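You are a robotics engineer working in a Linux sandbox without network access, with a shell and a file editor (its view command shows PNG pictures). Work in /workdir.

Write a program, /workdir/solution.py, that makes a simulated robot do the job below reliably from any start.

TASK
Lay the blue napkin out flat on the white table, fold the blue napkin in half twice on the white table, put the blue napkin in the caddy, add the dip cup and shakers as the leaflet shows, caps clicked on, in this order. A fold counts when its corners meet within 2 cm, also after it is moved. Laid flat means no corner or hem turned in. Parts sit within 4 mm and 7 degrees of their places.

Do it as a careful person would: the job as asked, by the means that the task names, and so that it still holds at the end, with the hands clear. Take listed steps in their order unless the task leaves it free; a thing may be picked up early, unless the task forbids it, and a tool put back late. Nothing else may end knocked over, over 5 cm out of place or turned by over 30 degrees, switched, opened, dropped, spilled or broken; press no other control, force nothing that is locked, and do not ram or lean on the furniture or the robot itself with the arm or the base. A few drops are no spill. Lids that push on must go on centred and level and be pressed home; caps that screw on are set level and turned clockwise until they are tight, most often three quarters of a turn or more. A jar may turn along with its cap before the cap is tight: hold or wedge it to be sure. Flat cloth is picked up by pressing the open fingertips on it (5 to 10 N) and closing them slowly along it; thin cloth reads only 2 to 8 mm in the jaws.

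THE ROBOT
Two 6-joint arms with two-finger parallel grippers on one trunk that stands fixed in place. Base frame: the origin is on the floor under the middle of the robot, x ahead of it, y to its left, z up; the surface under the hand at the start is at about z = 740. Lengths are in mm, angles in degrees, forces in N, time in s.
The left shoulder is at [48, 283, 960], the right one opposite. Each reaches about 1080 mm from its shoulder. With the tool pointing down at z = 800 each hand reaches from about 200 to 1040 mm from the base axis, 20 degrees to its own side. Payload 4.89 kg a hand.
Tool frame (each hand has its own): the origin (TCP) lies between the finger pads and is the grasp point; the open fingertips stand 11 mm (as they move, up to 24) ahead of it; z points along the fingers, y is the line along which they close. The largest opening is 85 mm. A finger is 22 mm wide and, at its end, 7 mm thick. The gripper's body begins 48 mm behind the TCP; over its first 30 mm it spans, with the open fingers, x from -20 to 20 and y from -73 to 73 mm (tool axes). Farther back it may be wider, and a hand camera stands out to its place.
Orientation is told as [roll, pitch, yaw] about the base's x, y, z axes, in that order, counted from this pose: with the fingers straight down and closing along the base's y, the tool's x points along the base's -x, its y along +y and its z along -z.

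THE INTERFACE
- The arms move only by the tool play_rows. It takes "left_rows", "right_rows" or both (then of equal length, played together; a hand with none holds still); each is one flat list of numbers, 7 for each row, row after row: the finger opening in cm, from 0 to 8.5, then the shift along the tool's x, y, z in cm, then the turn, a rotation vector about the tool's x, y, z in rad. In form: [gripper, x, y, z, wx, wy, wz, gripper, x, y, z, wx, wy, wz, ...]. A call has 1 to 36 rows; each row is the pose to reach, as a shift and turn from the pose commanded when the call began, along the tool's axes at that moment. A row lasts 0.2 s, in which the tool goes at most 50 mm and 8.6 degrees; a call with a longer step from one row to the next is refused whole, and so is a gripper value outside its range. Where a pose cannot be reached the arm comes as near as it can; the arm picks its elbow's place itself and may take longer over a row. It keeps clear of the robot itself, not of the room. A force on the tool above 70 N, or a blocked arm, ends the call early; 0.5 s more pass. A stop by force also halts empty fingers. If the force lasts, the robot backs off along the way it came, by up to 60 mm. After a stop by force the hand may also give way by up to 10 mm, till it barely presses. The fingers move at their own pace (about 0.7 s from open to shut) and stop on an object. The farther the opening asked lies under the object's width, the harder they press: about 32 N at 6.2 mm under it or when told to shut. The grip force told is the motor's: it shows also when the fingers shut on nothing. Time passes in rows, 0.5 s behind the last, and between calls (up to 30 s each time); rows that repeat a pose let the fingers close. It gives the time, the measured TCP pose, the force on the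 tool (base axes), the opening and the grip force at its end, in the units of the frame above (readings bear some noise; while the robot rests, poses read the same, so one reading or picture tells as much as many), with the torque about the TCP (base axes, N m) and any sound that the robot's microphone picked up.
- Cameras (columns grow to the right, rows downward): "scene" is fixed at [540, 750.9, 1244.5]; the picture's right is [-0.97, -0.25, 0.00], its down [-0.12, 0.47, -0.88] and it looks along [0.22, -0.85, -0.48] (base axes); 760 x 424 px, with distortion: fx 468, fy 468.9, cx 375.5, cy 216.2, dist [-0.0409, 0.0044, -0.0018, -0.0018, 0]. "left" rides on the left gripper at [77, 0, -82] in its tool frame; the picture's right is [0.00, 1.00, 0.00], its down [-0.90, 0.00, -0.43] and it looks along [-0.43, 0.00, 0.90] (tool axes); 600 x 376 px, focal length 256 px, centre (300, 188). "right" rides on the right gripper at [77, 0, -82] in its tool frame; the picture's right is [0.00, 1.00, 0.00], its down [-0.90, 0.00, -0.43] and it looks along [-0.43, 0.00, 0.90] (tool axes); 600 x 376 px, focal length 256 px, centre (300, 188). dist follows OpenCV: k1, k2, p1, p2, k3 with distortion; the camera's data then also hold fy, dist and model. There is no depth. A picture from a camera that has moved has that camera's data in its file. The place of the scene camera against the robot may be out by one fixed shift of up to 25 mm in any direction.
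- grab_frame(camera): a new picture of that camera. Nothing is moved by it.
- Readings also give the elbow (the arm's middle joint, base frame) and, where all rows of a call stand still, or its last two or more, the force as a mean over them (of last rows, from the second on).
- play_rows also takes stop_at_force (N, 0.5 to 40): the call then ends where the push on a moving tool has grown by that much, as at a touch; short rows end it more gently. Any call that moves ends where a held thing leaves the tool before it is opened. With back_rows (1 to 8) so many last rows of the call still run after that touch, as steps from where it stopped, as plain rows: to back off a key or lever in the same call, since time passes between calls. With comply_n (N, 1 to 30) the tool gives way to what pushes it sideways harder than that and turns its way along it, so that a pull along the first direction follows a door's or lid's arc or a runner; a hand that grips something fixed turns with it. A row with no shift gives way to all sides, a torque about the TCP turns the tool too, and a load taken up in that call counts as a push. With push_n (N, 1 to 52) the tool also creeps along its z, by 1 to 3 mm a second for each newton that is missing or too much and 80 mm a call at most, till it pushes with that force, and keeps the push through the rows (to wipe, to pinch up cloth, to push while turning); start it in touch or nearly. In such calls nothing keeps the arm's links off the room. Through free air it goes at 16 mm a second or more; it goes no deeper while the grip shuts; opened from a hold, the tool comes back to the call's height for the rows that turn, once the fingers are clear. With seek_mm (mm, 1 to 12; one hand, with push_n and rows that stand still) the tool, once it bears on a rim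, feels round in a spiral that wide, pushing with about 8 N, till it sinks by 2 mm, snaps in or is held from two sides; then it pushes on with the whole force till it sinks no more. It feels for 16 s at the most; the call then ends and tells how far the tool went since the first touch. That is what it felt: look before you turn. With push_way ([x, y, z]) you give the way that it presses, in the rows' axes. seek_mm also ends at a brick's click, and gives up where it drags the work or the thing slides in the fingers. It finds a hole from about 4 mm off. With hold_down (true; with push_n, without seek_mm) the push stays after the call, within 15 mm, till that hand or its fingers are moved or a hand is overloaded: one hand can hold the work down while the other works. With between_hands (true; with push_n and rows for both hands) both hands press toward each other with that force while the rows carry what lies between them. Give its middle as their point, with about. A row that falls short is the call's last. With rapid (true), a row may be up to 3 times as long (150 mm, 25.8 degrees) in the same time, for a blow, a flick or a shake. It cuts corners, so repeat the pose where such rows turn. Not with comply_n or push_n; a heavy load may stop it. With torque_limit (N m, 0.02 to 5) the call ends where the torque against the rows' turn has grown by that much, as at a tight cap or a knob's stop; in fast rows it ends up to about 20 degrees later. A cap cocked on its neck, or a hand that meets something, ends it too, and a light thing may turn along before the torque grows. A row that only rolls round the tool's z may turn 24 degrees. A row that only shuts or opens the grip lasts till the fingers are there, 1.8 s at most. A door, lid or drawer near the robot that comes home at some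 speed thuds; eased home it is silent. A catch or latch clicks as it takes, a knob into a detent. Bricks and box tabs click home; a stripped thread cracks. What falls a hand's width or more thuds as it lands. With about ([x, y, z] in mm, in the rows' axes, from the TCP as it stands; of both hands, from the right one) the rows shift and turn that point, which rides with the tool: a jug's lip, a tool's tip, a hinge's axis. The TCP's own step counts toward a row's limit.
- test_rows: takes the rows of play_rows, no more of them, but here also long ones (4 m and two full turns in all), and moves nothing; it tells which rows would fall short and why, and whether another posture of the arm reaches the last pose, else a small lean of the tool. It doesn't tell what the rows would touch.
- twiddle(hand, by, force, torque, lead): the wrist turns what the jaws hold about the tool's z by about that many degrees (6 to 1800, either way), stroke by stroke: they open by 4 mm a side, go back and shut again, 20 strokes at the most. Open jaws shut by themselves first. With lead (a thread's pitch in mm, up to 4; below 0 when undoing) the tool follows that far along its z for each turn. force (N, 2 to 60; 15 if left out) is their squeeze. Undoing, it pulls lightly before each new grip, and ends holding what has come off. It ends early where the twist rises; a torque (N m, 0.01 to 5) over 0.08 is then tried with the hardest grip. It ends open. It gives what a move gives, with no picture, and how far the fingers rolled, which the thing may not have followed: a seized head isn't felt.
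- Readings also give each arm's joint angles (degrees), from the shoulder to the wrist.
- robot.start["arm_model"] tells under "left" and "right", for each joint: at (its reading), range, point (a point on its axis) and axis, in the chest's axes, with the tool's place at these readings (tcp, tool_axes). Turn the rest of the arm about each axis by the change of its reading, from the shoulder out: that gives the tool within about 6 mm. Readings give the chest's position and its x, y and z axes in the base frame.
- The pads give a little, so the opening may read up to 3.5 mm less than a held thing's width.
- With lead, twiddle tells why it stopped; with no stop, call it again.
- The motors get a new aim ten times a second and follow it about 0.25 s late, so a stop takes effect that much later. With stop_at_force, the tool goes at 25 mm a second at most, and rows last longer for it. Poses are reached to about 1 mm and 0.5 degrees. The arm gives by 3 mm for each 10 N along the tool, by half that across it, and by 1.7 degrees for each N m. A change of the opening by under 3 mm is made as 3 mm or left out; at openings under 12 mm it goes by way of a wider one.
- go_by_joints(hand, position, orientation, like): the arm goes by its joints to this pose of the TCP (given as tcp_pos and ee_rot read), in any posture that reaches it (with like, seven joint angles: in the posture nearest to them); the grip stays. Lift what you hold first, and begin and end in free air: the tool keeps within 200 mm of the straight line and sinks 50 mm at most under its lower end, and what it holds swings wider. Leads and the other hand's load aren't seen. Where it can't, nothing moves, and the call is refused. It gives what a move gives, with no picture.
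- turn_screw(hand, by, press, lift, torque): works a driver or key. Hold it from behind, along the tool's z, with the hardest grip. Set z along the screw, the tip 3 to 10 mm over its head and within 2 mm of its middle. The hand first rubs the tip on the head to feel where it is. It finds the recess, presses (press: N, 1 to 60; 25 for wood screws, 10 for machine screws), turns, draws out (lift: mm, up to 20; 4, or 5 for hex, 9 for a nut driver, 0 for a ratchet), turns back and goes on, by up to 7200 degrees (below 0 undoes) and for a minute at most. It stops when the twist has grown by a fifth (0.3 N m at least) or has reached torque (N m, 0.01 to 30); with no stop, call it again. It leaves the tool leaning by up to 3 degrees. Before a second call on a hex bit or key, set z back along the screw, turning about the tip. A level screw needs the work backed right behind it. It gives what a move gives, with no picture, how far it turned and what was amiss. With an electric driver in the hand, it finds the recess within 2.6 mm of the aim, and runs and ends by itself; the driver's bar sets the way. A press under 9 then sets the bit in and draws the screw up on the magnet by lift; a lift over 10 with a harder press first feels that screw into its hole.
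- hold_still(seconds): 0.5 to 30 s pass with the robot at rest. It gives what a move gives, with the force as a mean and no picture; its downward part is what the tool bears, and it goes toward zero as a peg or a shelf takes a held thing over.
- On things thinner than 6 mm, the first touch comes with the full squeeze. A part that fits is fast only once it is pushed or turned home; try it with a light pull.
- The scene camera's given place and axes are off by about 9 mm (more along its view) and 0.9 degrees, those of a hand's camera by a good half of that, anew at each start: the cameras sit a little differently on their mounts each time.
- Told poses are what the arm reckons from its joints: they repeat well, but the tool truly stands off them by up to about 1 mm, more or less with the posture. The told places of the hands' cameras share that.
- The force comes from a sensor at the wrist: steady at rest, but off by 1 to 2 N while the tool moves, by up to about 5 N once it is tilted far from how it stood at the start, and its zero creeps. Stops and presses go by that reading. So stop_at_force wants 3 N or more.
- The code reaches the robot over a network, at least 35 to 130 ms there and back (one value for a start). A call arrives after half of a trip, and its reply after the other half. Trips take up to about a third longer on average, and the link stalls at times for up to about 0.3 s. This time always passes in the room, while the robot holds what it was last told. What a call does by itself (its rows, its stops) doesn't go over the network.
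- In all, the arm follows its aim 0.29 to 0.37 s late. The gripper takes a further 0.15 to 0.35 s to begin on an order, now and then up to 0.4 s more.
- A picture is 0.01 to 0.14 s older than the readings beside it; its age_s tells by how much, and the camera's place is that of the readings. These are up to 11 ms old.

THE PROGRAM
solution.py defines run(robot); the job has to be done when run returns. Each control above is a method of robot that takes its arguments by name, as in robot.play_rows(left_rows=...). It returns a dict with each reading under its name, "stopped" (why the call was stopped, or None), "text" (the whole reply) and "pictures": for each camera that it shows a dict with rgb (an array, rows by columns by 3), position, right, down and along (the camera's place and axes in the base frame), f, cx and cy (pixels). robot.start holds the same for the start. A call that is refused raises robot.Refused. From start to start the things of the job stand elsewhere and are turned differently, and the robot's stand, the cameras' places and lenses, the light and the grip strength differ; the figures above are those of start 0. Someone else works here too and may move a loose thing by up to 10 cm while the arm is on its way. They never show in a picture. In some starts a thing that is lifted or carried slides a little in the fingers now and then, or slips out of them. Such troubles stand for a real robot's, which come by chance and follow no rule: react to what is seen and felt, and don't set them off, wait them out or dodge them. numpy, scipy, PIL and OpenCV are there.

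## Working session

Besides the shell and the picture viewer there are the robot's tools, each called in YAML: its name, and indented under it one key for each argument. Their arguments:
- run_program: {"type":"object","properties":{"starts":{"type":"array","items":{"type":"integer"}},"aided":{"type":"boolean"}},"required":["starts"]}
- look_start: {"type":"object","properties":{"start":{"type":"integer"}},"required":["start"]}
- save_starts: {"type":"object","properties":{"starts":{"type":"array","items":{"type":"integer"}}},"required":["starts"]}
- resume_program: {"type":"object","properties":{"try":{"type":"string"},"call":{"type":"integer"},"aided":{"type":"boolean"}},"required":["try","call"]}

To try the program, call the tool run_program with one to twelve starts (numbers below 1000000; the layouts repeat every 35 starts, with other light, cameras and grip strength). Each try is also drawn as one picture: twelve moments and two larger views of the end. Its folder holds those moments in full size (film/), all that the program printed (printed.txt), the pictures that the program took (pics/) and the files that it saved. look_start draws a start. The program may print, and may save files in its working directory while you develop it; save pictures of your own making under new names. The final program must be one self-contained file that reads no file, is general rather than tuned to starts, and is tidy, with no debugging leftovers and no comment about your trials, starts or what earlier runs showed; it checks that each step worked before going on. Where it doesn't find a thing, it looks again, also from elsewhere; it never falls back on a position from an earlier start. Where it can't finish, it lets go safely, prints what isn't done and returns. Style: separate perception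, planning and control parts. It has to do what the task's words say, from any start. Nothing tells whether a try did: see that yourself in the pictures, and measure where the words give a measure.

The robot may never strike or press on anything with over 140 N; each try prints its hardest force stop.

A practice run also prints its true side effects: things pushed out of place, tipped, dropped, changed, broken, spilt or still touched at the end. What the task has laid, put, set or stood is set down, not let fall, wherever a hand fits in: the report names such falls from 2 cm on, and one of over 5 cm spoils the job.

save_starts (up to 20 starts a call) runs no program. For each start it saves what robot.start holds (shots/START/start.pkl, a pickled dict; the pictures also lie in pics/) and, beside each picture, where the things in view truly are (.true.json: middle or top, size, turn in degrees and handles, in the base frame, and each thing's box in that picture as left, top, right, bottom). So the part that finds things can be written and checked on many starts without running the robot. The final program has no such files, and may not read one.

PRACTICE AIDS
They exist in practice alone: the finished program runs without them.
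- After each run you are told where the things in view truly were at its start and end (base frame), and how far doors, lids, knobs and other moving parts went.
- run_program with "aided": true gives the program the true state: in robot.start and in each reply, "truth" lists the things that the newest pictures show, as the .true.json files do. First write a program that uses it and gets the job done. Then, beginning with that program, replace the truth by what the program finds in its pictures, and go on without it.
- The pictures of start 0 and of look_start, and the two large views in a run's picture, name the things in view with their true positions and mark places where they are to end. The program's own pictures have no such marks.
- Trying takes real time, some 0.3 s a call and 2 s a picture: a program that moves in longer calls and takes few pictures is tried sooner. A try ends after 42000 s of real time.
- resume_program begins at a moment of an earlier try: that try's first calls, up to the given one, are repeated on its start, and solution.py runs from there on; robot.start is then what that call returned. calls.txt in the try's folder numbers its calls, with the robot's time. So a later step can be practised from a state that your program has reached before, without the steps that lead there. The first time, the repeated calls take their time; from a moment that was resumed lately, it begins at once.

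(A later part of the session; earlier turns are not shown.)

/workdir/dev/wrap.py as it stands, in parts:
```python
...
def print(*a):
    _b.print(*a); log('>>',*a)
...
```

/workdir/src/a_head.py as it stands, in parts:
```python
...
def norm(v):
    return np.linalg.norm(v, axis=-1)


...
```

```bash
cd /workdir && cat src/b_perception.py
```

```text
# --------------------------------------------------------------------------------------
# Perception
# --------------------------------------------------------------------------------------

OPEN_FINGER = np.array([(0, 376), (0, 335), (110, 285), (162, 222), (222, 222), (222, 305),
                        (170, 376)])


class Area:
    """A level grid; its rows run along x and its columns along y."""

    def __init__(self, low, high, step=1.0):
        self.low, self.step = vec(*low), step
        axes = [np.arange(a, b, step) for a, b in zip(low, high)]
        self.cells = np.stack(np.meshgrid(*axes, indexing="ij"), -1)

    def place(self, index):
        return self.low + np.asarray(index, float) * self.step

    def read(self, image, xy):
        index = (xy - self.low) / self.step
        return map_coordinates(image, [index[..., 0], index[..., 1]], order=1)


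class View:
    """A hand camera's picture. The mount (shift, turn) corrects the camera's told pose."""

    def __init__(self, hand, picture, mount):
        self.hand = hand
        self.rgb = white_balanced(picture["rgb"].astype(np.float32))
        self.grey = self.rgb.mean(2)
        self.focal = picture["f"]
        self.centre = vec(picture["cx"], picture["cy"])
        self.told_position = vec(*picture["position"])
        self.told_axes = np.array([picture[k] for k in ("right", "down", "along")], float).T
        self.clear = np.zeros(self.grey.shape, np.float32)
        self.clear[3:-24, 3:-3] = 1
        mirrored = OPEN_FINGER * [-1, 1] + [self.grey.shape[1], 0]
        cv2.fillPoly(self.clear, [OPEN_FINGER, mirrored], 0)
        self.remount(mount)

    def remount(self, mount):
        self.position = self.told_position + self.told_axes @ mount[:3]
        self.axes = self.told_axes @ turn(mount[3:])

    def project(self, points):
        local = (points - self.position) @ self.axes
        return self.centre + self.focal * local[..., :2] / np.maximum(local[..., 2:], 1)

    def from_above(self, area, z):
        """The picture laid on the area at height z, and how well each cell is seen (0: not)."""
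        pixels = self.project(at_height(area.cells, z)).astype(np.float32)
        rgb = cv2.remap(self.rgb, pixels, None, cv2.INTER_CUBIC, borderMode=cv2.BORDER_REPLICATE)
        seen = cv2.remap(self.clear, pixels, None, cv2.INTER_NEAREST)
        height = self.position[2] - z
        distance = np.hypot(norm(area.cells - self.position[:2]), height)
        return np.maximum(rgb, 0), seen * (200 * height / distance ** 2) ** 4


def read_picture(image, pixels):
    return map_coordinates(image, [pixels[..., 1], pixels[..., 0]], order=1)


def blur(image, sigma):
    return cv2.GaussianBlur(image.astype(np.float32), (0, 0), sigma)


def disc(diameter):
    return cv2.getStructuringElement(cv2.MORPH_ELLIPSE, (diameter, diameter))


def brightness(rgb):
    return np.log(rgb.mean(2) + 15)


def blueness(rgb):
    return (rgb[..., 2] - rgb[..., 0]) / (rgb.sum(2) + 30)


def greenness(rgb):
    return (2 * rgb[..., 1] - rgb[..., 0] - rgb[..., 2]) / (rgb.sum(2) + 30)


def white_balanced(rgb):
    """The picture with its bright, nearly colourless parts (the table) made grey."""
    pale = (abs(blueness(rgb)) < 0.08) & (rgb.mean(2) >= np.median(rgb.mean(2)))
    tint = np.median(rgb[pale], 0) if pale.sum() > 2000 else np.ones(3, np.float32)
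    return rgb * (tint.mean() / tint)


def edge_field(image, area, faint):
    """The direction of the image's slope, fading out where it is under `faint` per mm."""
    slope = np.stack(np.gradient(blur(image, max(0.7, 0.6 / area.step)), area.step), -1)
    return slope / np.sqrt((slope ** 2).sum(-1, keepdims=True) + faint ** 2)


def pattern_mean(image, area, offsets, weights):
    """For each cell, the weighted mean of the image at the given offsets from it."""
    offsets = offsets / area.step
    reach = int(abs(offsets).max()) + 2
    kernel = np.zeros((2 * reach + 1, 2 * reach + 1), np.float32)
    for corner in itertools.product((0, 1), repeat=2):
        index = np.floor(offsets).astype(int) + corner
        share = np.prod(1 - abs(offsets - index), axis=1)
        np.add.at(kernel, tuple((index + reach).T), share * weights / len(offsets))
    return cv2.filter2D(image.astype(np.float32), -1, kernel)


def contour_match(field, area, offsets, normals):
    """For each cell, how well the edges follow a contour set there (-1 to 1)."""
    return sum(pattern_mean(field[..., k], area, offsets, normals[:, k]) for k in (0, 1))


RING = heading(np.arange(0, 360, 3.0))


def ring_match(field, area, radius):
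    return contour_match(field, area, RING * radius, RING)


def ring_mean(image, area, radius, weights=1.0):
    return pattern_mean(image, area, RING * radius, weights)


def caddy_contour(caddy, per_side):
    """Points along the caddy's four sides, with their outward normals."""
    along = np.linspace(-0.9, 0.9, per_side)[:, None]
    normals = heading(np.arange(4) * 90.0)
    local = np.vstack([(n + along * left_of(n)) * CADDY_HALF for n in normals])
    normals = np.repeat(heading(np.arange(4) * 90.0 + caddy.angle), per_side, 0)
    return caddy.to_base(local), normals


def find_caddy(view):
    """The caddy's rough place, as the dark rectangle of its size; None if it isn't in view."""
    area = Area(view.position[:2] - (350, 500), view.position[:2] + (450, 500), 4.0)
    rgb, seen = view.from_above(area, CADDY_TOP - 5)
    field = edge_field(brightness(rgb), area, 0.02) * (seen > 0)[..., None]
    found, best = None, 0.55
    for angle in range(-88, 90, 4):
        score = contour_match(field, area, *caddy_contour(Caddy(vec(0, 0), angle), 60))
        if score.max() > best:
            best = score.max()
            found = Caddy(area.place(np.unravel_index(score.argmax(), score.shape)), angle)
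    return found


def caddy_silhouette(view, caddy):
    xy, normals = caddy_contour(caddy, 30)
    faces_camera = ((view.position[:2] - xy) * normals).sum(1) > 0
    return at_height(xy, np.where(faces_camera, TABLE_Z, CADDY_TOP)), at_height(normals, 0.0)


def trace_caddy(view, caddy, reach):
    """Dark-to-bright edges within `reach` pixels of the caddy's expected silhouette."""
    points, normals = caddy_silhouette(view, caddy)
    pixels = view.project(points)
    along = unit(view.project(points + np.cross(normals, [0, 0, 1])) - pixels)
    across = left_of(along)
    across *= np.sign(((view.project(points + normals) - pixels) * across).sum(1))[:, None]
    steps = np.arange(-reach, reach + 0.1, 0.25)
    line = pixels[:, None] + steps[:, None] * across[:, None]
    grey = blur(view.grey, 0.6)
    profile = np.mean([read_picture(grey, line + k * along[:, None]) for k in (-1, 0, 1)], 0)
    rise = profile[:, 4:] - profile[:, :-4]
    peak, height = rise.argmax(1), rise.max(1)
    weight = np.maximum(rise - 0.6 * height[:, None], 0)
    weight *= abs(np.arange(rise.shape[1]) - peak[:, None]) < 7
    offset = (weight * steps[2:-2]).sum(1) / (weight.sum(1) + 1e-9)
    visible = read_picture(view.clear, line).min(1) > 0.9
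    good = visible & (height > 6) & (peak > 0) & (peak < rise.shape[1] - 1)
    return good, (pixels + offset[:, None] * across)[good], across[good], visible.sum()


def fit_caddy(views, caddy, mounts, calibrate=()):
    """Fit the caddy's place, and the mounts of the hands in `calibrate`, to its silhouettes.

    Returns the caddy and the mounts, or None if too little of the silhouettes agrees.
    """
    def unpack(x):
        fitted = {**mounts, **dict(zip(calibrate, x[4:].reshape(-1, 6)))}
        for view in views:
            view.remount(fitted[view.hand])
        return Caddy(x[:2], x[2]), fitted

    def misfit(x, edges):
        model, _ = unpack(x)
        gaps = [((view.project(caddy_silhouette(view, model)[0][good]) - found) * across).sum(1)
                for view, (good, found, across, _) in zip(views, edges)]
        return np.concatenate([np.concatenate(gaps) + x[3], x[3:] * stiffness])

    stiffness = np.concatenate([[1.0]] + [[0.1] * 3 + [1.0] * 3] * len(calibrate))
    x = np.concatenate([caddy.middle, [caddy.angle, 0]] + [mounts[hand] for hand in calibrate])
    for reach in (16, 10, 5, 3, 2):
        edges = [trace_caddy(view, unpack(x)[0], reach) for view in views]
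        x = least_squares(misfit, x, loss="cauchy", f_scale=reach / 6, args=(edges,)).x
    agreeing = (abs(misfit(x, edges)) < 1).sum()
    if agreeing < max(0.6 * sum(edge[3] for edge in edges), 35 * len(views)):
        return None
    return unpack(x)


def find_table_edge(views, low, high, axis):
    """Where the innermost long straight edge crosses `axis` (0: the front, 1: the left end)."""
    area = Area(low, high)
    total, weight = 0, 0
    for view in views:
        rgb, seen = view.from_above(area, TABLE_Z)
        seen = cv2.erode((seen > 0).astype(np.uint8), disc(9))
        slope = edge_field(brightness(rgb), area, 0.01)[..., axis]
        total = total + (slope * seen).sum(1 - axis)
        weight = weight + seen.sum(1 - axis)
    strength = abs(total) / np.maximum(weight, 120)
    peaks = np.flatnonzero((strength == maximum_filter1d(strength, 9)) & (strength > 0.6))
    if len(peaks) == 0:
        return None
    return low[axis] + (peaks[0] if axis else peaks[-1])


def hole_crown(light, area):
    """How clearly each cell is the middle one of a cap's nine holes."""
    spots = blur(light, 1.8 / area.step) - blur(light, 0.7 / area.step)

    def shifted(offset):
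        move = np.hstack([np.eye(2), -offset[::-1, None] / area.step])
        return cv2.warpAffine(spots, move, spots.shape[::-1])

    crown = np.array([shifted(7.8 * way) for way in heading(np.arange(48) * 7.5)])
    best = 0
    for phase in range(6):
        holes = np.sort(np.concatenate([crown[phase::6], spots[None]]), 0)
        between = np.maximum(crown[(phase + 3) % 6::6].mean(0), 0)
        best = np.maximum(best, (holes[1] - between) / (abs(holes[4:]).mean(0) + 0.012))
    return best


def part_score(view, area, kind, foot):
    """How much each cell looks like the middle of such an upright part, and how well it's seen."""
    top = foot + HEIGHT[kind]
    rgb, seen = view.from_above(area, top)
    light, green = brightness(rgb), greenness(rgb)
    darkness = ring_mean(light, area, 34) - ring_mean(light, area, 12)
    if kind == CUP:
        edges = edge_field(green, area, 0.015)
        score = (ring_match(edges, area, 16.8) - ring_match(edges, area, 20.0)) / 1.5
    elif kind == SALT:
        edges = edge_field(light, area, 0.012)
        score = ring_match(edges, area, 11.8) - 0.7 * ring_match(edges, area, 14.5).clip(max=0)
        score *= np.clip(4 - darkness / 0.28, 0, 1) / 1.3
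    elif kind == PEPPER:
        edges = edge_field(brightness(view.from_above(area, top - 12)[0]), area, 0.03)
        score = ring_match(edges, area, 19.5) * np.clip(darkness / 0.5 - 0.7, 0, 1) / 0.85
    else:
        score = hole_crown(light, area) / 0.5
    if kind != CUP:
        score *= np.clip(2 - ring_mean(green, area, 17) / 0.025, 0, 1)
    score *= np.clip(2 - abs(ring_mean(blueness(rgb), area, 8)) / 0.08, 0, 1)
    return score, seen * cv2.erode((seen > 0).astype(np.uint8), disc(2 * int(14 / area.step) + 1))


def part_map(views, area, kind, foot):
    scores, weights = zip(*(part_score(view, area, kind, foot) for view in views))
    scores = np.array([blur(cv2.dilate(score, disc(5)), 1.0) for score in scores])
    return (scores * weights).sum(0) / (np.sum(weights, 0) + 1e-4)


def find_parts(views, area, bare, kinds):
    """The best matches for the wanted kinds, among upright parts on the area's bare cells."""
    maps = {kind: part_map(views, area, kind, TABLE_Z) * bare for kind in HEIGHT}
    wanted, parts = list(kinds), []
    while wanted:
        kind = max(maps, key=lambda k: maps[k].max())
        if maps[kind].max() < 0.66:
            break
        xy = area.place(np.unravel_index(maps[kind].argmax(), maps[kind].shape))
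        if kind in wanted:
            wanted.remove(kind)
            parts.append(Part(kind, xy))
        for score in maps.values():
            score[norm(area.cells - xy) < 1.7 * PART_RADIUS] = 0
        if kind not in wanted:
            maps[kind][:] = 0
    return parts


def pinpoint(view, part, within):
    """The part's exact place in a close view, or None if it isn't near where it should be."""
    area = Area(part.xy - within - 40, part.xy + within + 40, 0.5)
    score, seen = part_score(view, area, part.kind, part.foot)
    score *= (seen > 0) & (norm(area.cells - part.xy) < within)
    if score.max() < 0.7:
        return None
    near = norm(area.cells - area.place(np.unravel_index(score.argmax(), score.shape))) < 3
    return np.average(area.cells[near], 0, np.maximum(score[near] - 0.7 * score.max(), 0))


@dataclass
class HemMark:
    """Where the hem would lie if it were flat, the way out there, and how far it falls short."""

    place: np.ndarray
    outward: np.ndarray
    short: float


class Napkin:
    """The napkin's footprint on the table."""

    def __init__(self, area, mask, light):
        self.area, self.light = area, light
        contour = max(cv2.findContours(mask, cv2.RETR_EXTERNAL, cv2.CHAIN_APPROX_NONE)[0],
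                      key=cv2.contourArea)
        self.outline = area.place(contour[:, 0, ::-1])
        if cv2.contourArea(self.outline.astype(np.float32), True) < 0:
            self.outline = self.outline[::-1]
        self.cover = cv2.contourArea(contour) / NAPKIN_SIDE ** 2
        outside = cv2.drawContours(np.ones_like(mask), [contour], 0, 0, cv2.FILLED)
        self.gap = cv2.distanceTransform(outside, cv2.DIST_L2, 3)
        middle, size, angle = cv2.minAreaRect(self.outline.astype(np.float32))
        quarter_turns = round(angle / 90)
        self.middle = vec(*middle)
        self.size = vec(*size)[::-1] if quarter_turns % 2 else vec(*size)
        self.ahead = heading(angle - 90 * quarter_turns)
        self.left = left_of(self.ahead)

    def distance(self, xy):
        inside = np.clip(xy, self.area.cells[0, 0], self.area.cells[-1, -1])
        return self.area.read(self.gap, inside) + norm(xy - inside)

    def corners(self):
        """Near right, far right, far left, near left."""
        ways = [a * self.ahead + b * self.left for a, b in ((-1, -1), (1, -1), (1, 1), (-1, 1))]
        return np.array([self.outline[np.argmax(self.outline @ way)] for way in ways])

    def sides(self):
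        corners = self.corners()
        return norm(np.roll(corners, -1, 0) - corners)

    def edge_point(self, near, outward):
        """Where the outline crosses the line through `near`, on its `outward` side."""
        offsets = self.outline - near
        crossing = offsets[(abs(offsets @ left_of(outward)) < 6) & (abs(offsets @ outward) < 60)]
        return near + outward * np.quantile(crossing @ outward, 0.7) if len(crossing) else near

    def chords(self, sideways, shares):
        """The ends of lines across the napkin, from left to right or from far to near."""
        near_right, far_right, far_left, near_left = self.corners()
        hems = (((near_left, far_left), (near_right, far_right)) if sideways
                else ((far_right, far_left), (near_right, near_left)))
        chords = []
        for share in shares:
            start, end = (a + share * (b - a) for a, b in hems)
            outward = unit(start - end)
            chords.append((self.edge_point(start, outward), self.edge_point(end, -outward)))
        return np.array(chords)

    def middle_stripe(self, chords):
        """Where the pattern's middle stripe crosses these chords."""
        start, end = max(chords, key=lambda chord: norm(chord[1] - chord[0]))
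        guess = (start + end) / 2 + 4 * unit(start - end)
        crossings = []
        for start, end in chords:
            along = unit(end - start)
            steps = np.arange((start - guess) @ along + 12, (end - guess) @ along - 12)
            middle = start + along * ((guess - start) @ along)
            strip = middle + steps[:, None, None] * along + np.arange(-8, 9)[:, None] * left_of(along)
            profile = self.area.read(self.light, strip).mean(1) + 10
            profile = profile / uniform_filter1d(profile, int(STRIPE_PITCH)) - 1
            crossings.append((middle, along, profile @ np.exp(2j * np.pi * steps / STRIPE_PITCH)))
        common = sum(wave for _, _, wave in crossings)
        return np.array([middle + along * STRIPE_PITCH / (2 * np.pi)
                         * (np.angle(common) + np.angle(wave / common))
                         for middle, along, wave in crossings])

    def hem_marks(self):
        """Marks along the far, near, left and right hem of an open napkin, and at its corners."""
        hems = []
        for sideways, shares in ((False, (0.05, 0.15, 0.38, 0.62, 0.85, 0.95)),
                                 (True, (0.15, 0.38, 0.62, 0.85))):
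            chords = self.chords(sideways, shares)
            middles = self.middle_stripe(chords)
            hems += [[HemMark(middle + unit(end - middle) * NAPKIN_SIDE / 2, unit(end - middle),
                              NAPKIN_SIDE / 2 - norm(end - middle))
                      for end, middle in zip(ends, middles)] for ends in chords.swapaxes(0, 1)]
        far, near, left, right = hems
        corners = []
        for end, side in ((far[0], right[-1]), (far[-1], left[-1]), (near[0], right[0]), (near[-1], left[0])):
            place = end.place + side.outward * ((side.place - end.place) @ side.outward)
            outward = unit(end.outward + side.outward)
            corners.append(HemMark(place, outward, ((place - self.outline) @ outward).min() - 3))
        return far + near + left + right + corners

    def inward(self, tip):
        return unit(self.outline[norm(self.outline - tip) < 30].mean(0) - tip)

    def sharpness(self):
        """How far each outline point stands out from its neighbours: about 11 at a corner."""
        smooth = uniform_filter1d(self.outline, 55, axis=0, mode="wrap")
        inward = left_of(unit(np.roll(smooth, -1, 0) - np.roll(smooth, 1, 0)))
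        return ((smooth - self.outline) * inward).sum(1)

    def fills_rectangle(self, length, width, slack):
        return (np.all(abs(self.size - (length, width)) < slack)
                and self.cover * NAPKIN_SIDE ** 2 > (length - slack) * (width - slack))

    def is_open(self):
        """Whether it lies spread out, if maybe with curled hems."""
        return (self.cover > 0.86 and self.sides().min() > NAPKIN_SIDE - 50
                and self.size.max() < NAPKIN_SIDE + 25)

    def follows_pattern(self, start, end):
        """How well the check pattern just inside this edge is lined up with it (-1 to 1)."""
        along = unit(end - start)
        strip = (start + np.arange(15, norm(end - start) - 15)[:, None, None] * along
                 + np.arange(8, 45)[:, None] * left_of(along))
        dx, dy = np.gradient(blur(self.area.read(self.light, strip), 1.2))
        slope = dx + 1j * dy
        return (np.cos(4 * np.angle(slope)) * abs(slope) ** 2).sum() / (abs(slope) ** 2).sum()

    def hems(self):
        """Long straight edges that run with the pattern, as (start, end), anticlockwise."""
        simple = cv2.approxPolyDP(self.outline.astype(np.float32), 2.5, True)[:, 0].astype(float)
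        hems = []
        for first, count in itertools.product(range(len(simple)), range(1, len(simple) - 1)):
            chain = simple[(first + np.arange(count + 1)) % len(simple)]
            start, end = chain[0], chain[-1]
            bow = abs((chain - start) @ left_of(unit(end - start))).max()
            if 245 < norm(end - start) < NAPKIN_SIDE + 15 and bow < 18:
                hems.append((start, end))
        return [hem for hem in hems if self.follows_pattern(*hem) > 0.45]


def find_napkin(views, area, z=TABLE_Z + 2):
    """The largest blue patch that all the views agree on, or None."""
    pictures, weights = map(np.array, zip(*(view.from_above(area, z) for view in views)))
    blue = np.array([blur(blueness(rgb), 1.0) for rgb in pictures])
    blue = np.where(weights > 0, blue, np.inf).min(0)
    blue[np.isinf(blue)] = 0
    core = cv2.morphologyEx((blue > 0.13).astype(np.uint8), cv2.MORPH_CLOSE, disc(15))
    core = cv2.morphologyEx(core, cv2.MORPH_OPEN, disc(5))
    if core.sum() < 4000:
        return None
    mask = core | (cv2.dilate(core, disc(11)) & (blue > 0.065))
    mask = cv2.morphologyEx(mask, cv2.MORPH_OPEN, disc(3))
    light = np.take_along_axis(pictures[..., 0], weights.argmax(0)[None], 0)[0]
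    return Napkin(area, mask, light)
```

```bash
cd /workdir && cat dev/v3.py && cat dev/wrap.py && cat dev/build.sh && for f in runs/033_start*/cycles.jsonl; do echo $f; wc -l $f; done
```

```text
import json as _js
CYCLES=5
def _K():
    t=_S['truth'].get('blue napkin'); return t and t[0]['own_corners']
def _meas(n): return dict(K=_K(),call=_S['n'],cover=round(n.cover,3),size=n.size.round(1).tolist(),mid=n.middle.round(1).tolist(),across=norm(np.diff(n.chords(True,(.06,.25,.5,.75,.94)),axis=1))[:,0].round(1).tolist(),along=norm(np.diff(n.chords(False,(.1,.5,.9)),axis=1))[:,0].round(1).tolist())
def choose(rng):
    p=lambda *o:o[rng.integers(len(o))]
    return dict(b1=p(2,5),path1=p(0,1,1),d2=p(0,4),tilt2=p(0,25),pinch2=p((4,14),(-2,12),(-4,0)),shiftT=p(0,15),inset=p(30.,50.))
def custom(robot):
    global HEM_INSET
    job=Job(robot); s=job.scene; c=job.cloth; rng=np.random.default_rng(_S['key'])
    job.arms.rest(); s.calibrate(); job.persist(job.clear_work_area,job.parts,8)
    for k in range(CYCLES):
        V.update(choose(rng)); HEM_INSET=V['inset']; R=dict(V=dict(V)); job.hem_lays=0
        try:
            if k: job.persist(lambda:(s.see_napkin(),c.bring_to_middle(True),True)[2],c,3)
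            job.persist(job.lay_flat,c,10); R['flat']=_meas(s.napkin)
            side=c.fold_first(); R['side']=side; R['F1']=_meas(s.see_napkin())
            c.fold_second(side); R['F2']=_meas(s.see_napkin(746))
            if s.napkin.cover<.265:
                job.arms.rest('left'); s.see_caddy(); c.lay_in_tray(side)
                s.napkin=find_napkin([s.look("right", viewing_pose(s.caddy.to_base(TRAY_MIDDLE), 330, 5))],s.napkin_area(s.caddy.middle[1]), TRAY_FLOOR + 6)
                R['T']=_meas(s.napkin); R['caddy']=s.caddy.middle.tolist()
        except (Setback,GiveUp) as e:
            log('>> CYCLE',e); job.make_safe(c)
        open('cycles.jsonl','a').write(_js.dumps(R)+'\n')


# ---- dev logging
import time as _t, traceback as _tb, builtins as _b, os as _os
_T0=_t.time(); _S={'clock':0,'n':0,'truth':{}, 'pic':0}
_f=open('log.txt','a')
np.set_printoptions(precision=1,suppress=True,linewidth=250)
def log(*a):
    _b.print('[%d c%d %ds]'%(_S['clock'],_S['n'],_t.time()-_T0),*a,file=_f); _f.flush()
def print(*a):
    _b.print(*a); log('>>',*a)
def _nt():
    t=_S['truth'].get('blue napkin')
    if not t: return ''
    K=np.array(t[0]['own_corners']); D=norm(K[:,None]-K[None])
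    return 'TRUE open %.2f top %d K %s near %s max %.0f'%(t[0]['lies_open'],t[0]['top_z'],K.astype(int).tolist(),np.sort(D,1)[:,1].round().astype(int).tolist(),D.max())
class _R:
    def __init__(s,r): s.r=r; s.start=r.start; s.Refused=r.Refused
    def __getattr__(s,k):
        f=getattr(s.r,k)
        def g(**kw):
            rep=f(**kw); _S['n']+=1; _S['clock']=rep.get('clock',_S['clock']) or _S['clock']
            T={}
            for t in rep.get('truth') or []:
                if 'centre' in t: T.setdefault(t['name'],[]).append(t)
            _S['truth'].update(T)
            if k=='grab_frame': _S['pic']+=1
            for l in rep['text'].split('\n'):
                if not l.startswith(('left_','right_','chest','clock','left joints','right joints','truth','every row')) and 'hardest press' not in l and 'stops so far' not in l and k!='grab_frame' and 'as much as was asked' not in l and l.strip(): log('   note:',k,l[:200])
            return rep
        return g
def _trace(cls,name,after=None):
    f=getattr(cls,name)
    def g(self,*a,**k):
        r=f(self,*a,**k)
        log(name,*(after(self,r,*a,**k) if after else ()))
        return r
    setattr(cls,name,g)
def _err(kind,xy):
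    T=_S['truth'].get(kind)
    if not T or xy is None: return ''
    t=min(T,key=lambda t:norm(np.array(t['centre'][:2])-xy)); return 'err%s z%d tilt%s'%(xy-t['centre'][:2],t['centre'][2],t['tilt'])
_fn=find_napkin
def find_napkin(views,area,*a):
    n=_fn(views,area,*a)
    if n is not None:
        log('napkin',n.middle,'size',n.size,'ang %.0f'%np.degrees(np.arcsin(n.ahead[1])),'sides',n.sides(),'cover %.3f'%(n.cover),_nt())
        P,W=map(np.array,zip(*(v.from_above(area,*(a or (742,))) for v in views)))
        im=np.take_along_axis(P,W.argmax(0)[None,:,:,None],0)[0].clip(0,255).astype(np.uint8)[:,:,::-1].copy()
        for p in (n.outline[::6]-area.low).astype(int): im[p[0],p[1]]=(0,255,255)
        c=int(np.clip(n.middle[1]-area.low[1]-260,0,im.shape[1]-520))
        cv2.imwrite('nap_%03d.jpg'%_S['n'],im[:440,c:c+520][::-1,::-1])
    return n
_pp=pinpoint
def pinpoint(view,part,within):
    r=_pp(view,part,within); log('pinpoint',part.kind,r,_err(part.kind,r)); return r
_trace(Scene,'calibrate',lambda s,r:(s.caddy,s.table,s.mounts))
_trace(Scene,'see_caddy',lambda s,r:(s.caddy.middle,round(s.caddy.angle,2)))
_trace(Scene,'see_parts',lambda s,r,**k:(r,s.table.left_end,[(p.kind[:3],*p.xy.astype(int).tolist()) for p in s.parts]))
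_trace(ClothHandling,'pinch',lambda s,r,p,**k:[(h,s.arms.pose(h).xy,round(q.pose.yaw),s.arms.width(h)) for h,q in p.items()])
for _n in('lay_by_hem','shake_out','fold_first','fold_second','lay_in_tray','heap_in_middle','recover'): _trace(ClothHandling,_n)
_trace(ClothHandling,'wipe',lambda s,r,w:[(h,a.xy,b.xy,round(a.yaw)) for h,(a,b) in w.items()])
_hm=Napkin.hem_marks
def _hm2(s):
    M=_hm(s); g=np.array([m.short for m in M]).round().astype(int); log('   marks far',g[:6],'near',g[6:12],'left',g[12:16],'right',g[16:20],'corners',g[20:]); return M
Napkin.hem_marks=_hm2
_trace(ClothHandling,'pull_taut',lambda s,r,*a:(round(r),))
_trace(PartHandling,'set_down',lambda s,r,h,p,g,y:(h,p.kind,g,y,_err(p.kind,g)))
_trace(PartHandling,'insert',lambda s,r,p,xy,*a:(p.kind,_err(p.kind,xy)))
_trace(PartHandling,'press_cap',lambda s,r,xy:(s.arms.snaps_heard,_err(CAP,xy)))
_run=run
def run(robot):
    _S['key']=int(round(robot.start['left_tcp_pos'][0]*10))
    if 'variant' in globals(): variant(_S['key'])
    try: (globals().get('custom') or _run)(_R(robot))
    except Exception:
        log(_tb.format_exc()); _b.print('EXC')
    log('END',_nt())
#!/bin/bash
# usage: build.sh [final | extra dev files]
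cd /workdir
if [ "$1" == final ]; then cat src/[a-e]_*.py > solution.py; else cat src/[a-e]_*.py dev/wrap.py "$@" > solution.py; fi
python3 -c "import ast;ast.parse(open('solution.py').read())"; wc -l solution.py
runs/033_start100/cycles.jsonl
5 runs/033_start100/cycles.jsonl
runs/033_start101/cycles.jsonl
5 runs/033_start101/cycles.jsonl
runs/033_start102/cycles.jsonl
5 runs/033_start102/cycles.jsonl
runs/033_start104/cycles.jsonl
5 runs/033_start104/cycles.jsonl
runs/033_start108/cycles.jsonl
5 runs/033_start108/cycles.jsonl
runs/033_start112/cycles.jsonl
5 runs/033_start112/cycles.jsonl
runs/033_start115/cycles.jsonl
5 runs/033_start115/cycles.jsonl
runs/033_start116/cycles.jsonl
5 runs/033_start116/cycles.jsonl
runs/033_start117/cycles.jsonl
5 runs/033_start117/cycles.jsonl
runs/033_start118/cycles.jsonl
5 runs/033_start118/cycles.jsonl
runs/033_start120/cycles.jsonl
5 runs/033_start120/cycles.jsonl
runs/033_start121/cycles.jsonl
5 runs/033_start121/cycles.jsonl
```

```bash
cd /workdir && cat > dev/cyc.py <<'EOF'
import json,glob,sys,numpy as np
def gaps(K,st):
    K=np.array(K); D=np.linalg.norm(K[:,None]-K[None],axis=-1)
    if st=='F1':
        best=min(((0,1),(2,3)),((0,2),(1,3)),((0,3),(1,2)),key=lambda p:D[p[0]]+D[p[1]])
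        return '%3.0f,%3.0f'%tuple(sorted([D[best[0]],D[best[1]]]))
    return '%3.0f'%D.max()
for f in sorted(sum((glob.glob('/workdir/runs/%s_start*/cycles.jsonl'%p) for p in sys.argv[1:]),[])):
    for i,l in enumerate(open(f)):
        R=json.loads(l)
        if 'flat' not in R: continue
        s=f.split('/')[-2][:3]+'_'+f.split('/')[-2][9:]+'.%d '%i+' '.join('%s=%s'%(k,str(v).replace(' ','')) for k,v in R['V'].items())+' side%+d'%R.get('side',0)
        for st in('F1','F2','T'):
            if st in R: s+=' | %s c%d <%s> %.3f %s'%(st,R[st]['call'],gaps(R[st]['K'],st),R[st]['cover'],np.round(R[st]['size']).astype(int))
        print(s)
EOF
python3 dev/cyc.py 033; cat dev/lg.sh; cat dev/fs.py
```

```text
033_100.0 b1=2 path1=1 d2=0 tilt2=25 pinch2=[4,14] shiftT=0 inset=50.0 side+1 | F1 c240 <  9,  9> 0.481 [336 167] | F2 c254 < 22> 0.236 [166 167] | T c266 < 23> 0.255 [180 168]
033_101.0 b1=2 path1=1 d2=4 tilt2=0 pinch2=[-4,0] shiftT=15 inset=30.0 side+1 | F1 c196 < 10, 11> 0.490 [337 168] | F2 c210 <184> 0.329 [226 233]
033_102.0 b1=5 path1=0 d2=4 tilt2=0 pinch2=[-4,0] shiftT=0 inset=50.0 side+1 | F1 c192 <  4,  4> 0.495 [340 168] | F2 c206 <136> 0.288 [216 198]
033_104.0 b1=5 path1=1 d2=0 tilt2=25 pinch2=[-2,12] shiftT=0 inset=50.0 side-1 | F1 c371 <  7, 29> 0.500 [343 168] | F2 c385 <112> 0.277 [212 194]
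033_108.0 b1=5 path1=1 d2=4 tilt2=0 pinch2=[-4,0] shiftT=15 inset=30.0 side+1 | F1 c264 < 19, 33> 0.525 [337 180] | F2 c278 < 31> 0.262 [169 182] | T c290 < 34> 0.257 [171 181]
033_108.1 b1=5 path1=0 d2=0 tilt2=0 pinch2=[-2,12] shiftT=15 inset=50.0 side+1 | F1 c553 <  8, 11> 0.480 [338 170] | F2 c567 < 83> 0.271 [208 190]
033_112.0 b1=2 path1=0 d2=0 tilt2=0 pinch2=[-4,0] shiftT=0 inset=50.0 side+1 | F1 c169 < 18, 30> 0.499 [348 175] | F2 c183 < 41> 0.264 [170 192] | T c195 <180> 0.266 [278 153]
033_112.1 b1=2 path1=0 d2=0 tilt2=25 pinch2=[-2,12] shiftT=15 inset=50.0 side+1 | F1 c325 < 24, 26> 0.496 [343 175] | F2 c339 < 32> 0.250 [177 177] | T c351 <171> 0.288 [290 166]
033_112.2 b1=5 path1=1 d2=0 tilt2=25 pinch2=[4,14] shiftT=15 inset=30.0 side+1 | F1 c485 <  8, 22> 0.477 [338 169] | F2 c499 < 50> 0.246 [177 172] | T c511 <166> 0.260 [272 145]
033_112.3 b1=2 path1=0 d2=0 tilt2=25 pinch2=[-2,12] shiftT=15 inset=30.0 side+1 | F1 c602 <  7, 12> 0.492 [338 167] | F2 c616 < 99> 0.275 [208 191]
033_115.0 b1=5 path1=1 d2=0 tilt2=25 pinch2=[4,14] shiftT=15 inset=50.0 side+1 | F1 c145 < 24, 31> 0.530 [337 182] | F2 c159 < 32> 0.260 [168 179] | T c171 < 39> 0.263 [169 179]
033_116.0 b1=2 path1=1 d2=4 tilt2=25 pinch2=[-2,12] shiftT=0 inset=50.0 side+1 | F1 c226 < 12, 24> 0.503 [336 178] | F2 c240 < 30> 0.240 [164 176]
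033_117.0 b1=5 path1=1 d2=0 tilt2=25 pinch2=[-2,12] shiftT=15 inset=50.0 side+1 | F1 c256 < 28, 29> 0.510 [334 181] | F2 c270 < 36> 0.259 [167 184] | T c282 < 32> 0.268 [170 184]
033_118.0 b1=5 path1=1 d2=0 tilt2=0 pinch2=[-2,12] shiftT=0 inset=50.0 side+1 | F1 c183 <  7, 23> 0.493 [338 169] | F2 c197 < 15> 0.239 [166 170] | T c209 <  7> 0.246 [170 168]
033_120.1 b1=2 path1=1 d2=4 tilt2=25 pinch2=[-4,0] shiftT=0 inset=30.0 side-1 | F1 c678 <  9, 23> 0.484 [338 167] | F2 c692 <100> 0.280 [207 194]
033_120.2 b1=5 path1=0 d2=4 tilt2=0 pinch2=[-4,0] shiftT=0 inset=50.0 side-1 | F1 c898 < 14, 22> 0.478 [334 169] | F2 c912 < 22> 0.239 [165 167] | T c924 < 23> 0.249 [170 170]
033_121.0 b1=2 path1=1 d2=4 tilt2=0 pinch2=[-4,0] shiftT=0 inset=30.0 side-1 | F1 c164 <  6, 11> 0.495 [338 169] | F2 c178 <115> 0.295 [208 208]
#!/bin/bash
cut -c1-260 /workdir/runs/$1/log.txt | sed 's/sides.*cover/cover/; s/ max [0-9]*$//; s/array//g' | tail -n +${2:-1}
# sheet: flat, F1, F2, T for each run
exec(open('dev/off.py').read())
rows=[]
for d in sorted(glob.glob('runs/%s_*'%sys.argv[1])):
    if sys.argv[3:] and d.split('start')[1] not in sys.argv[3:]: continue
    L=open(d+'/log.txt').read().split('\n')
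    for a,b in zip(L,L[1:]):
        m=re.search('(%s)$'%sys.argv[2],a)
        if m and ' napkin ' in b:
            call=int(b.split()[1][1:]); k=m.group(1); z={'fold_first':744,'fold_second':746,'lay_in_tray':751}[k]
            s=scene_at(d,call,z,1 if k=='lay_in_tray' else 2); n=s.napkin
            s.area=Area(n.middle-((185,120) if k=='fold_first' else (125,120)),n.middle+((185,120) if k=='fold_first' else (115,120)),0.8); im=picture(s,z)
            t=re.search(r'K (.*?) near',b)
            if t:
                for q in eval(t.group(1)):
                    p=(vec(*q[:2])-s.area.low)/.8; cv2.circle(im,(int(p[1]),int(p[0])),2,(0,0,255),-1)
            im=im[::-1,::-1].copy(); cv2.putText(im,'%s c%d'%(d.split('start')[1],call),(4,16),0,0.55,(0,0,255),2); rows.append(im)
H=max(i.shape[0] for i in rows); rows=[cv2.copyMakeBorder(i,0,H-i.shape[0],0,302-i.shape[1],0) for i in rows]
sheet(rows,6,1)
```

```bash
cd /workdir && ls -t dev | head -80 | tr '\n' ' '; echo; ls runs | sed 's/_.*//' | uniq -c | tr '\n' ' '; echo; python3 dev/fs.py 033 'fold_first' && echo ok
```

```text
cyc.py v3.py a.jpg i3.py b.jpg fs.py sum.py v2.py wrap.py lg.sh t3.py i2.py i1.py res.sh hs.py off.py v1.py ed.py fake.py build.sh t2.py t1.py mounts.pkl m2.py h1.py m1.py t.py cal.py g1.py f12.py f11.py f10.py f9.py lib.py f8.py f7.py f6.py f5.py f4.py f3.py f2.py f1.py e7.py e6.py e5.py top.py e4.py e3.py e2.py leaf2.py mont.py e1.py leaf.py sheet_right_2.jpg sheet_right_1.jpg sheet_right_0.jpg sheet_left_2.jpg sheet_left_1.jpg sheet_left_0.jpg sheet_scene_2.jpg sheet_scene_1.jpg sheet_scene_0.jpg sheet.py 
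      1 002       1 004       1 005       4 006      12 007       6 008       6 009       8 010       1 011       1 012       1 013       1 014       1 015       1 016       1 017       1 018       1 019       1 020       1 021       1 022      12 023       1 024       8 025       9 026       1 027       1 028       1 029       1 030       9 031       1 032      12 033 
ok
```

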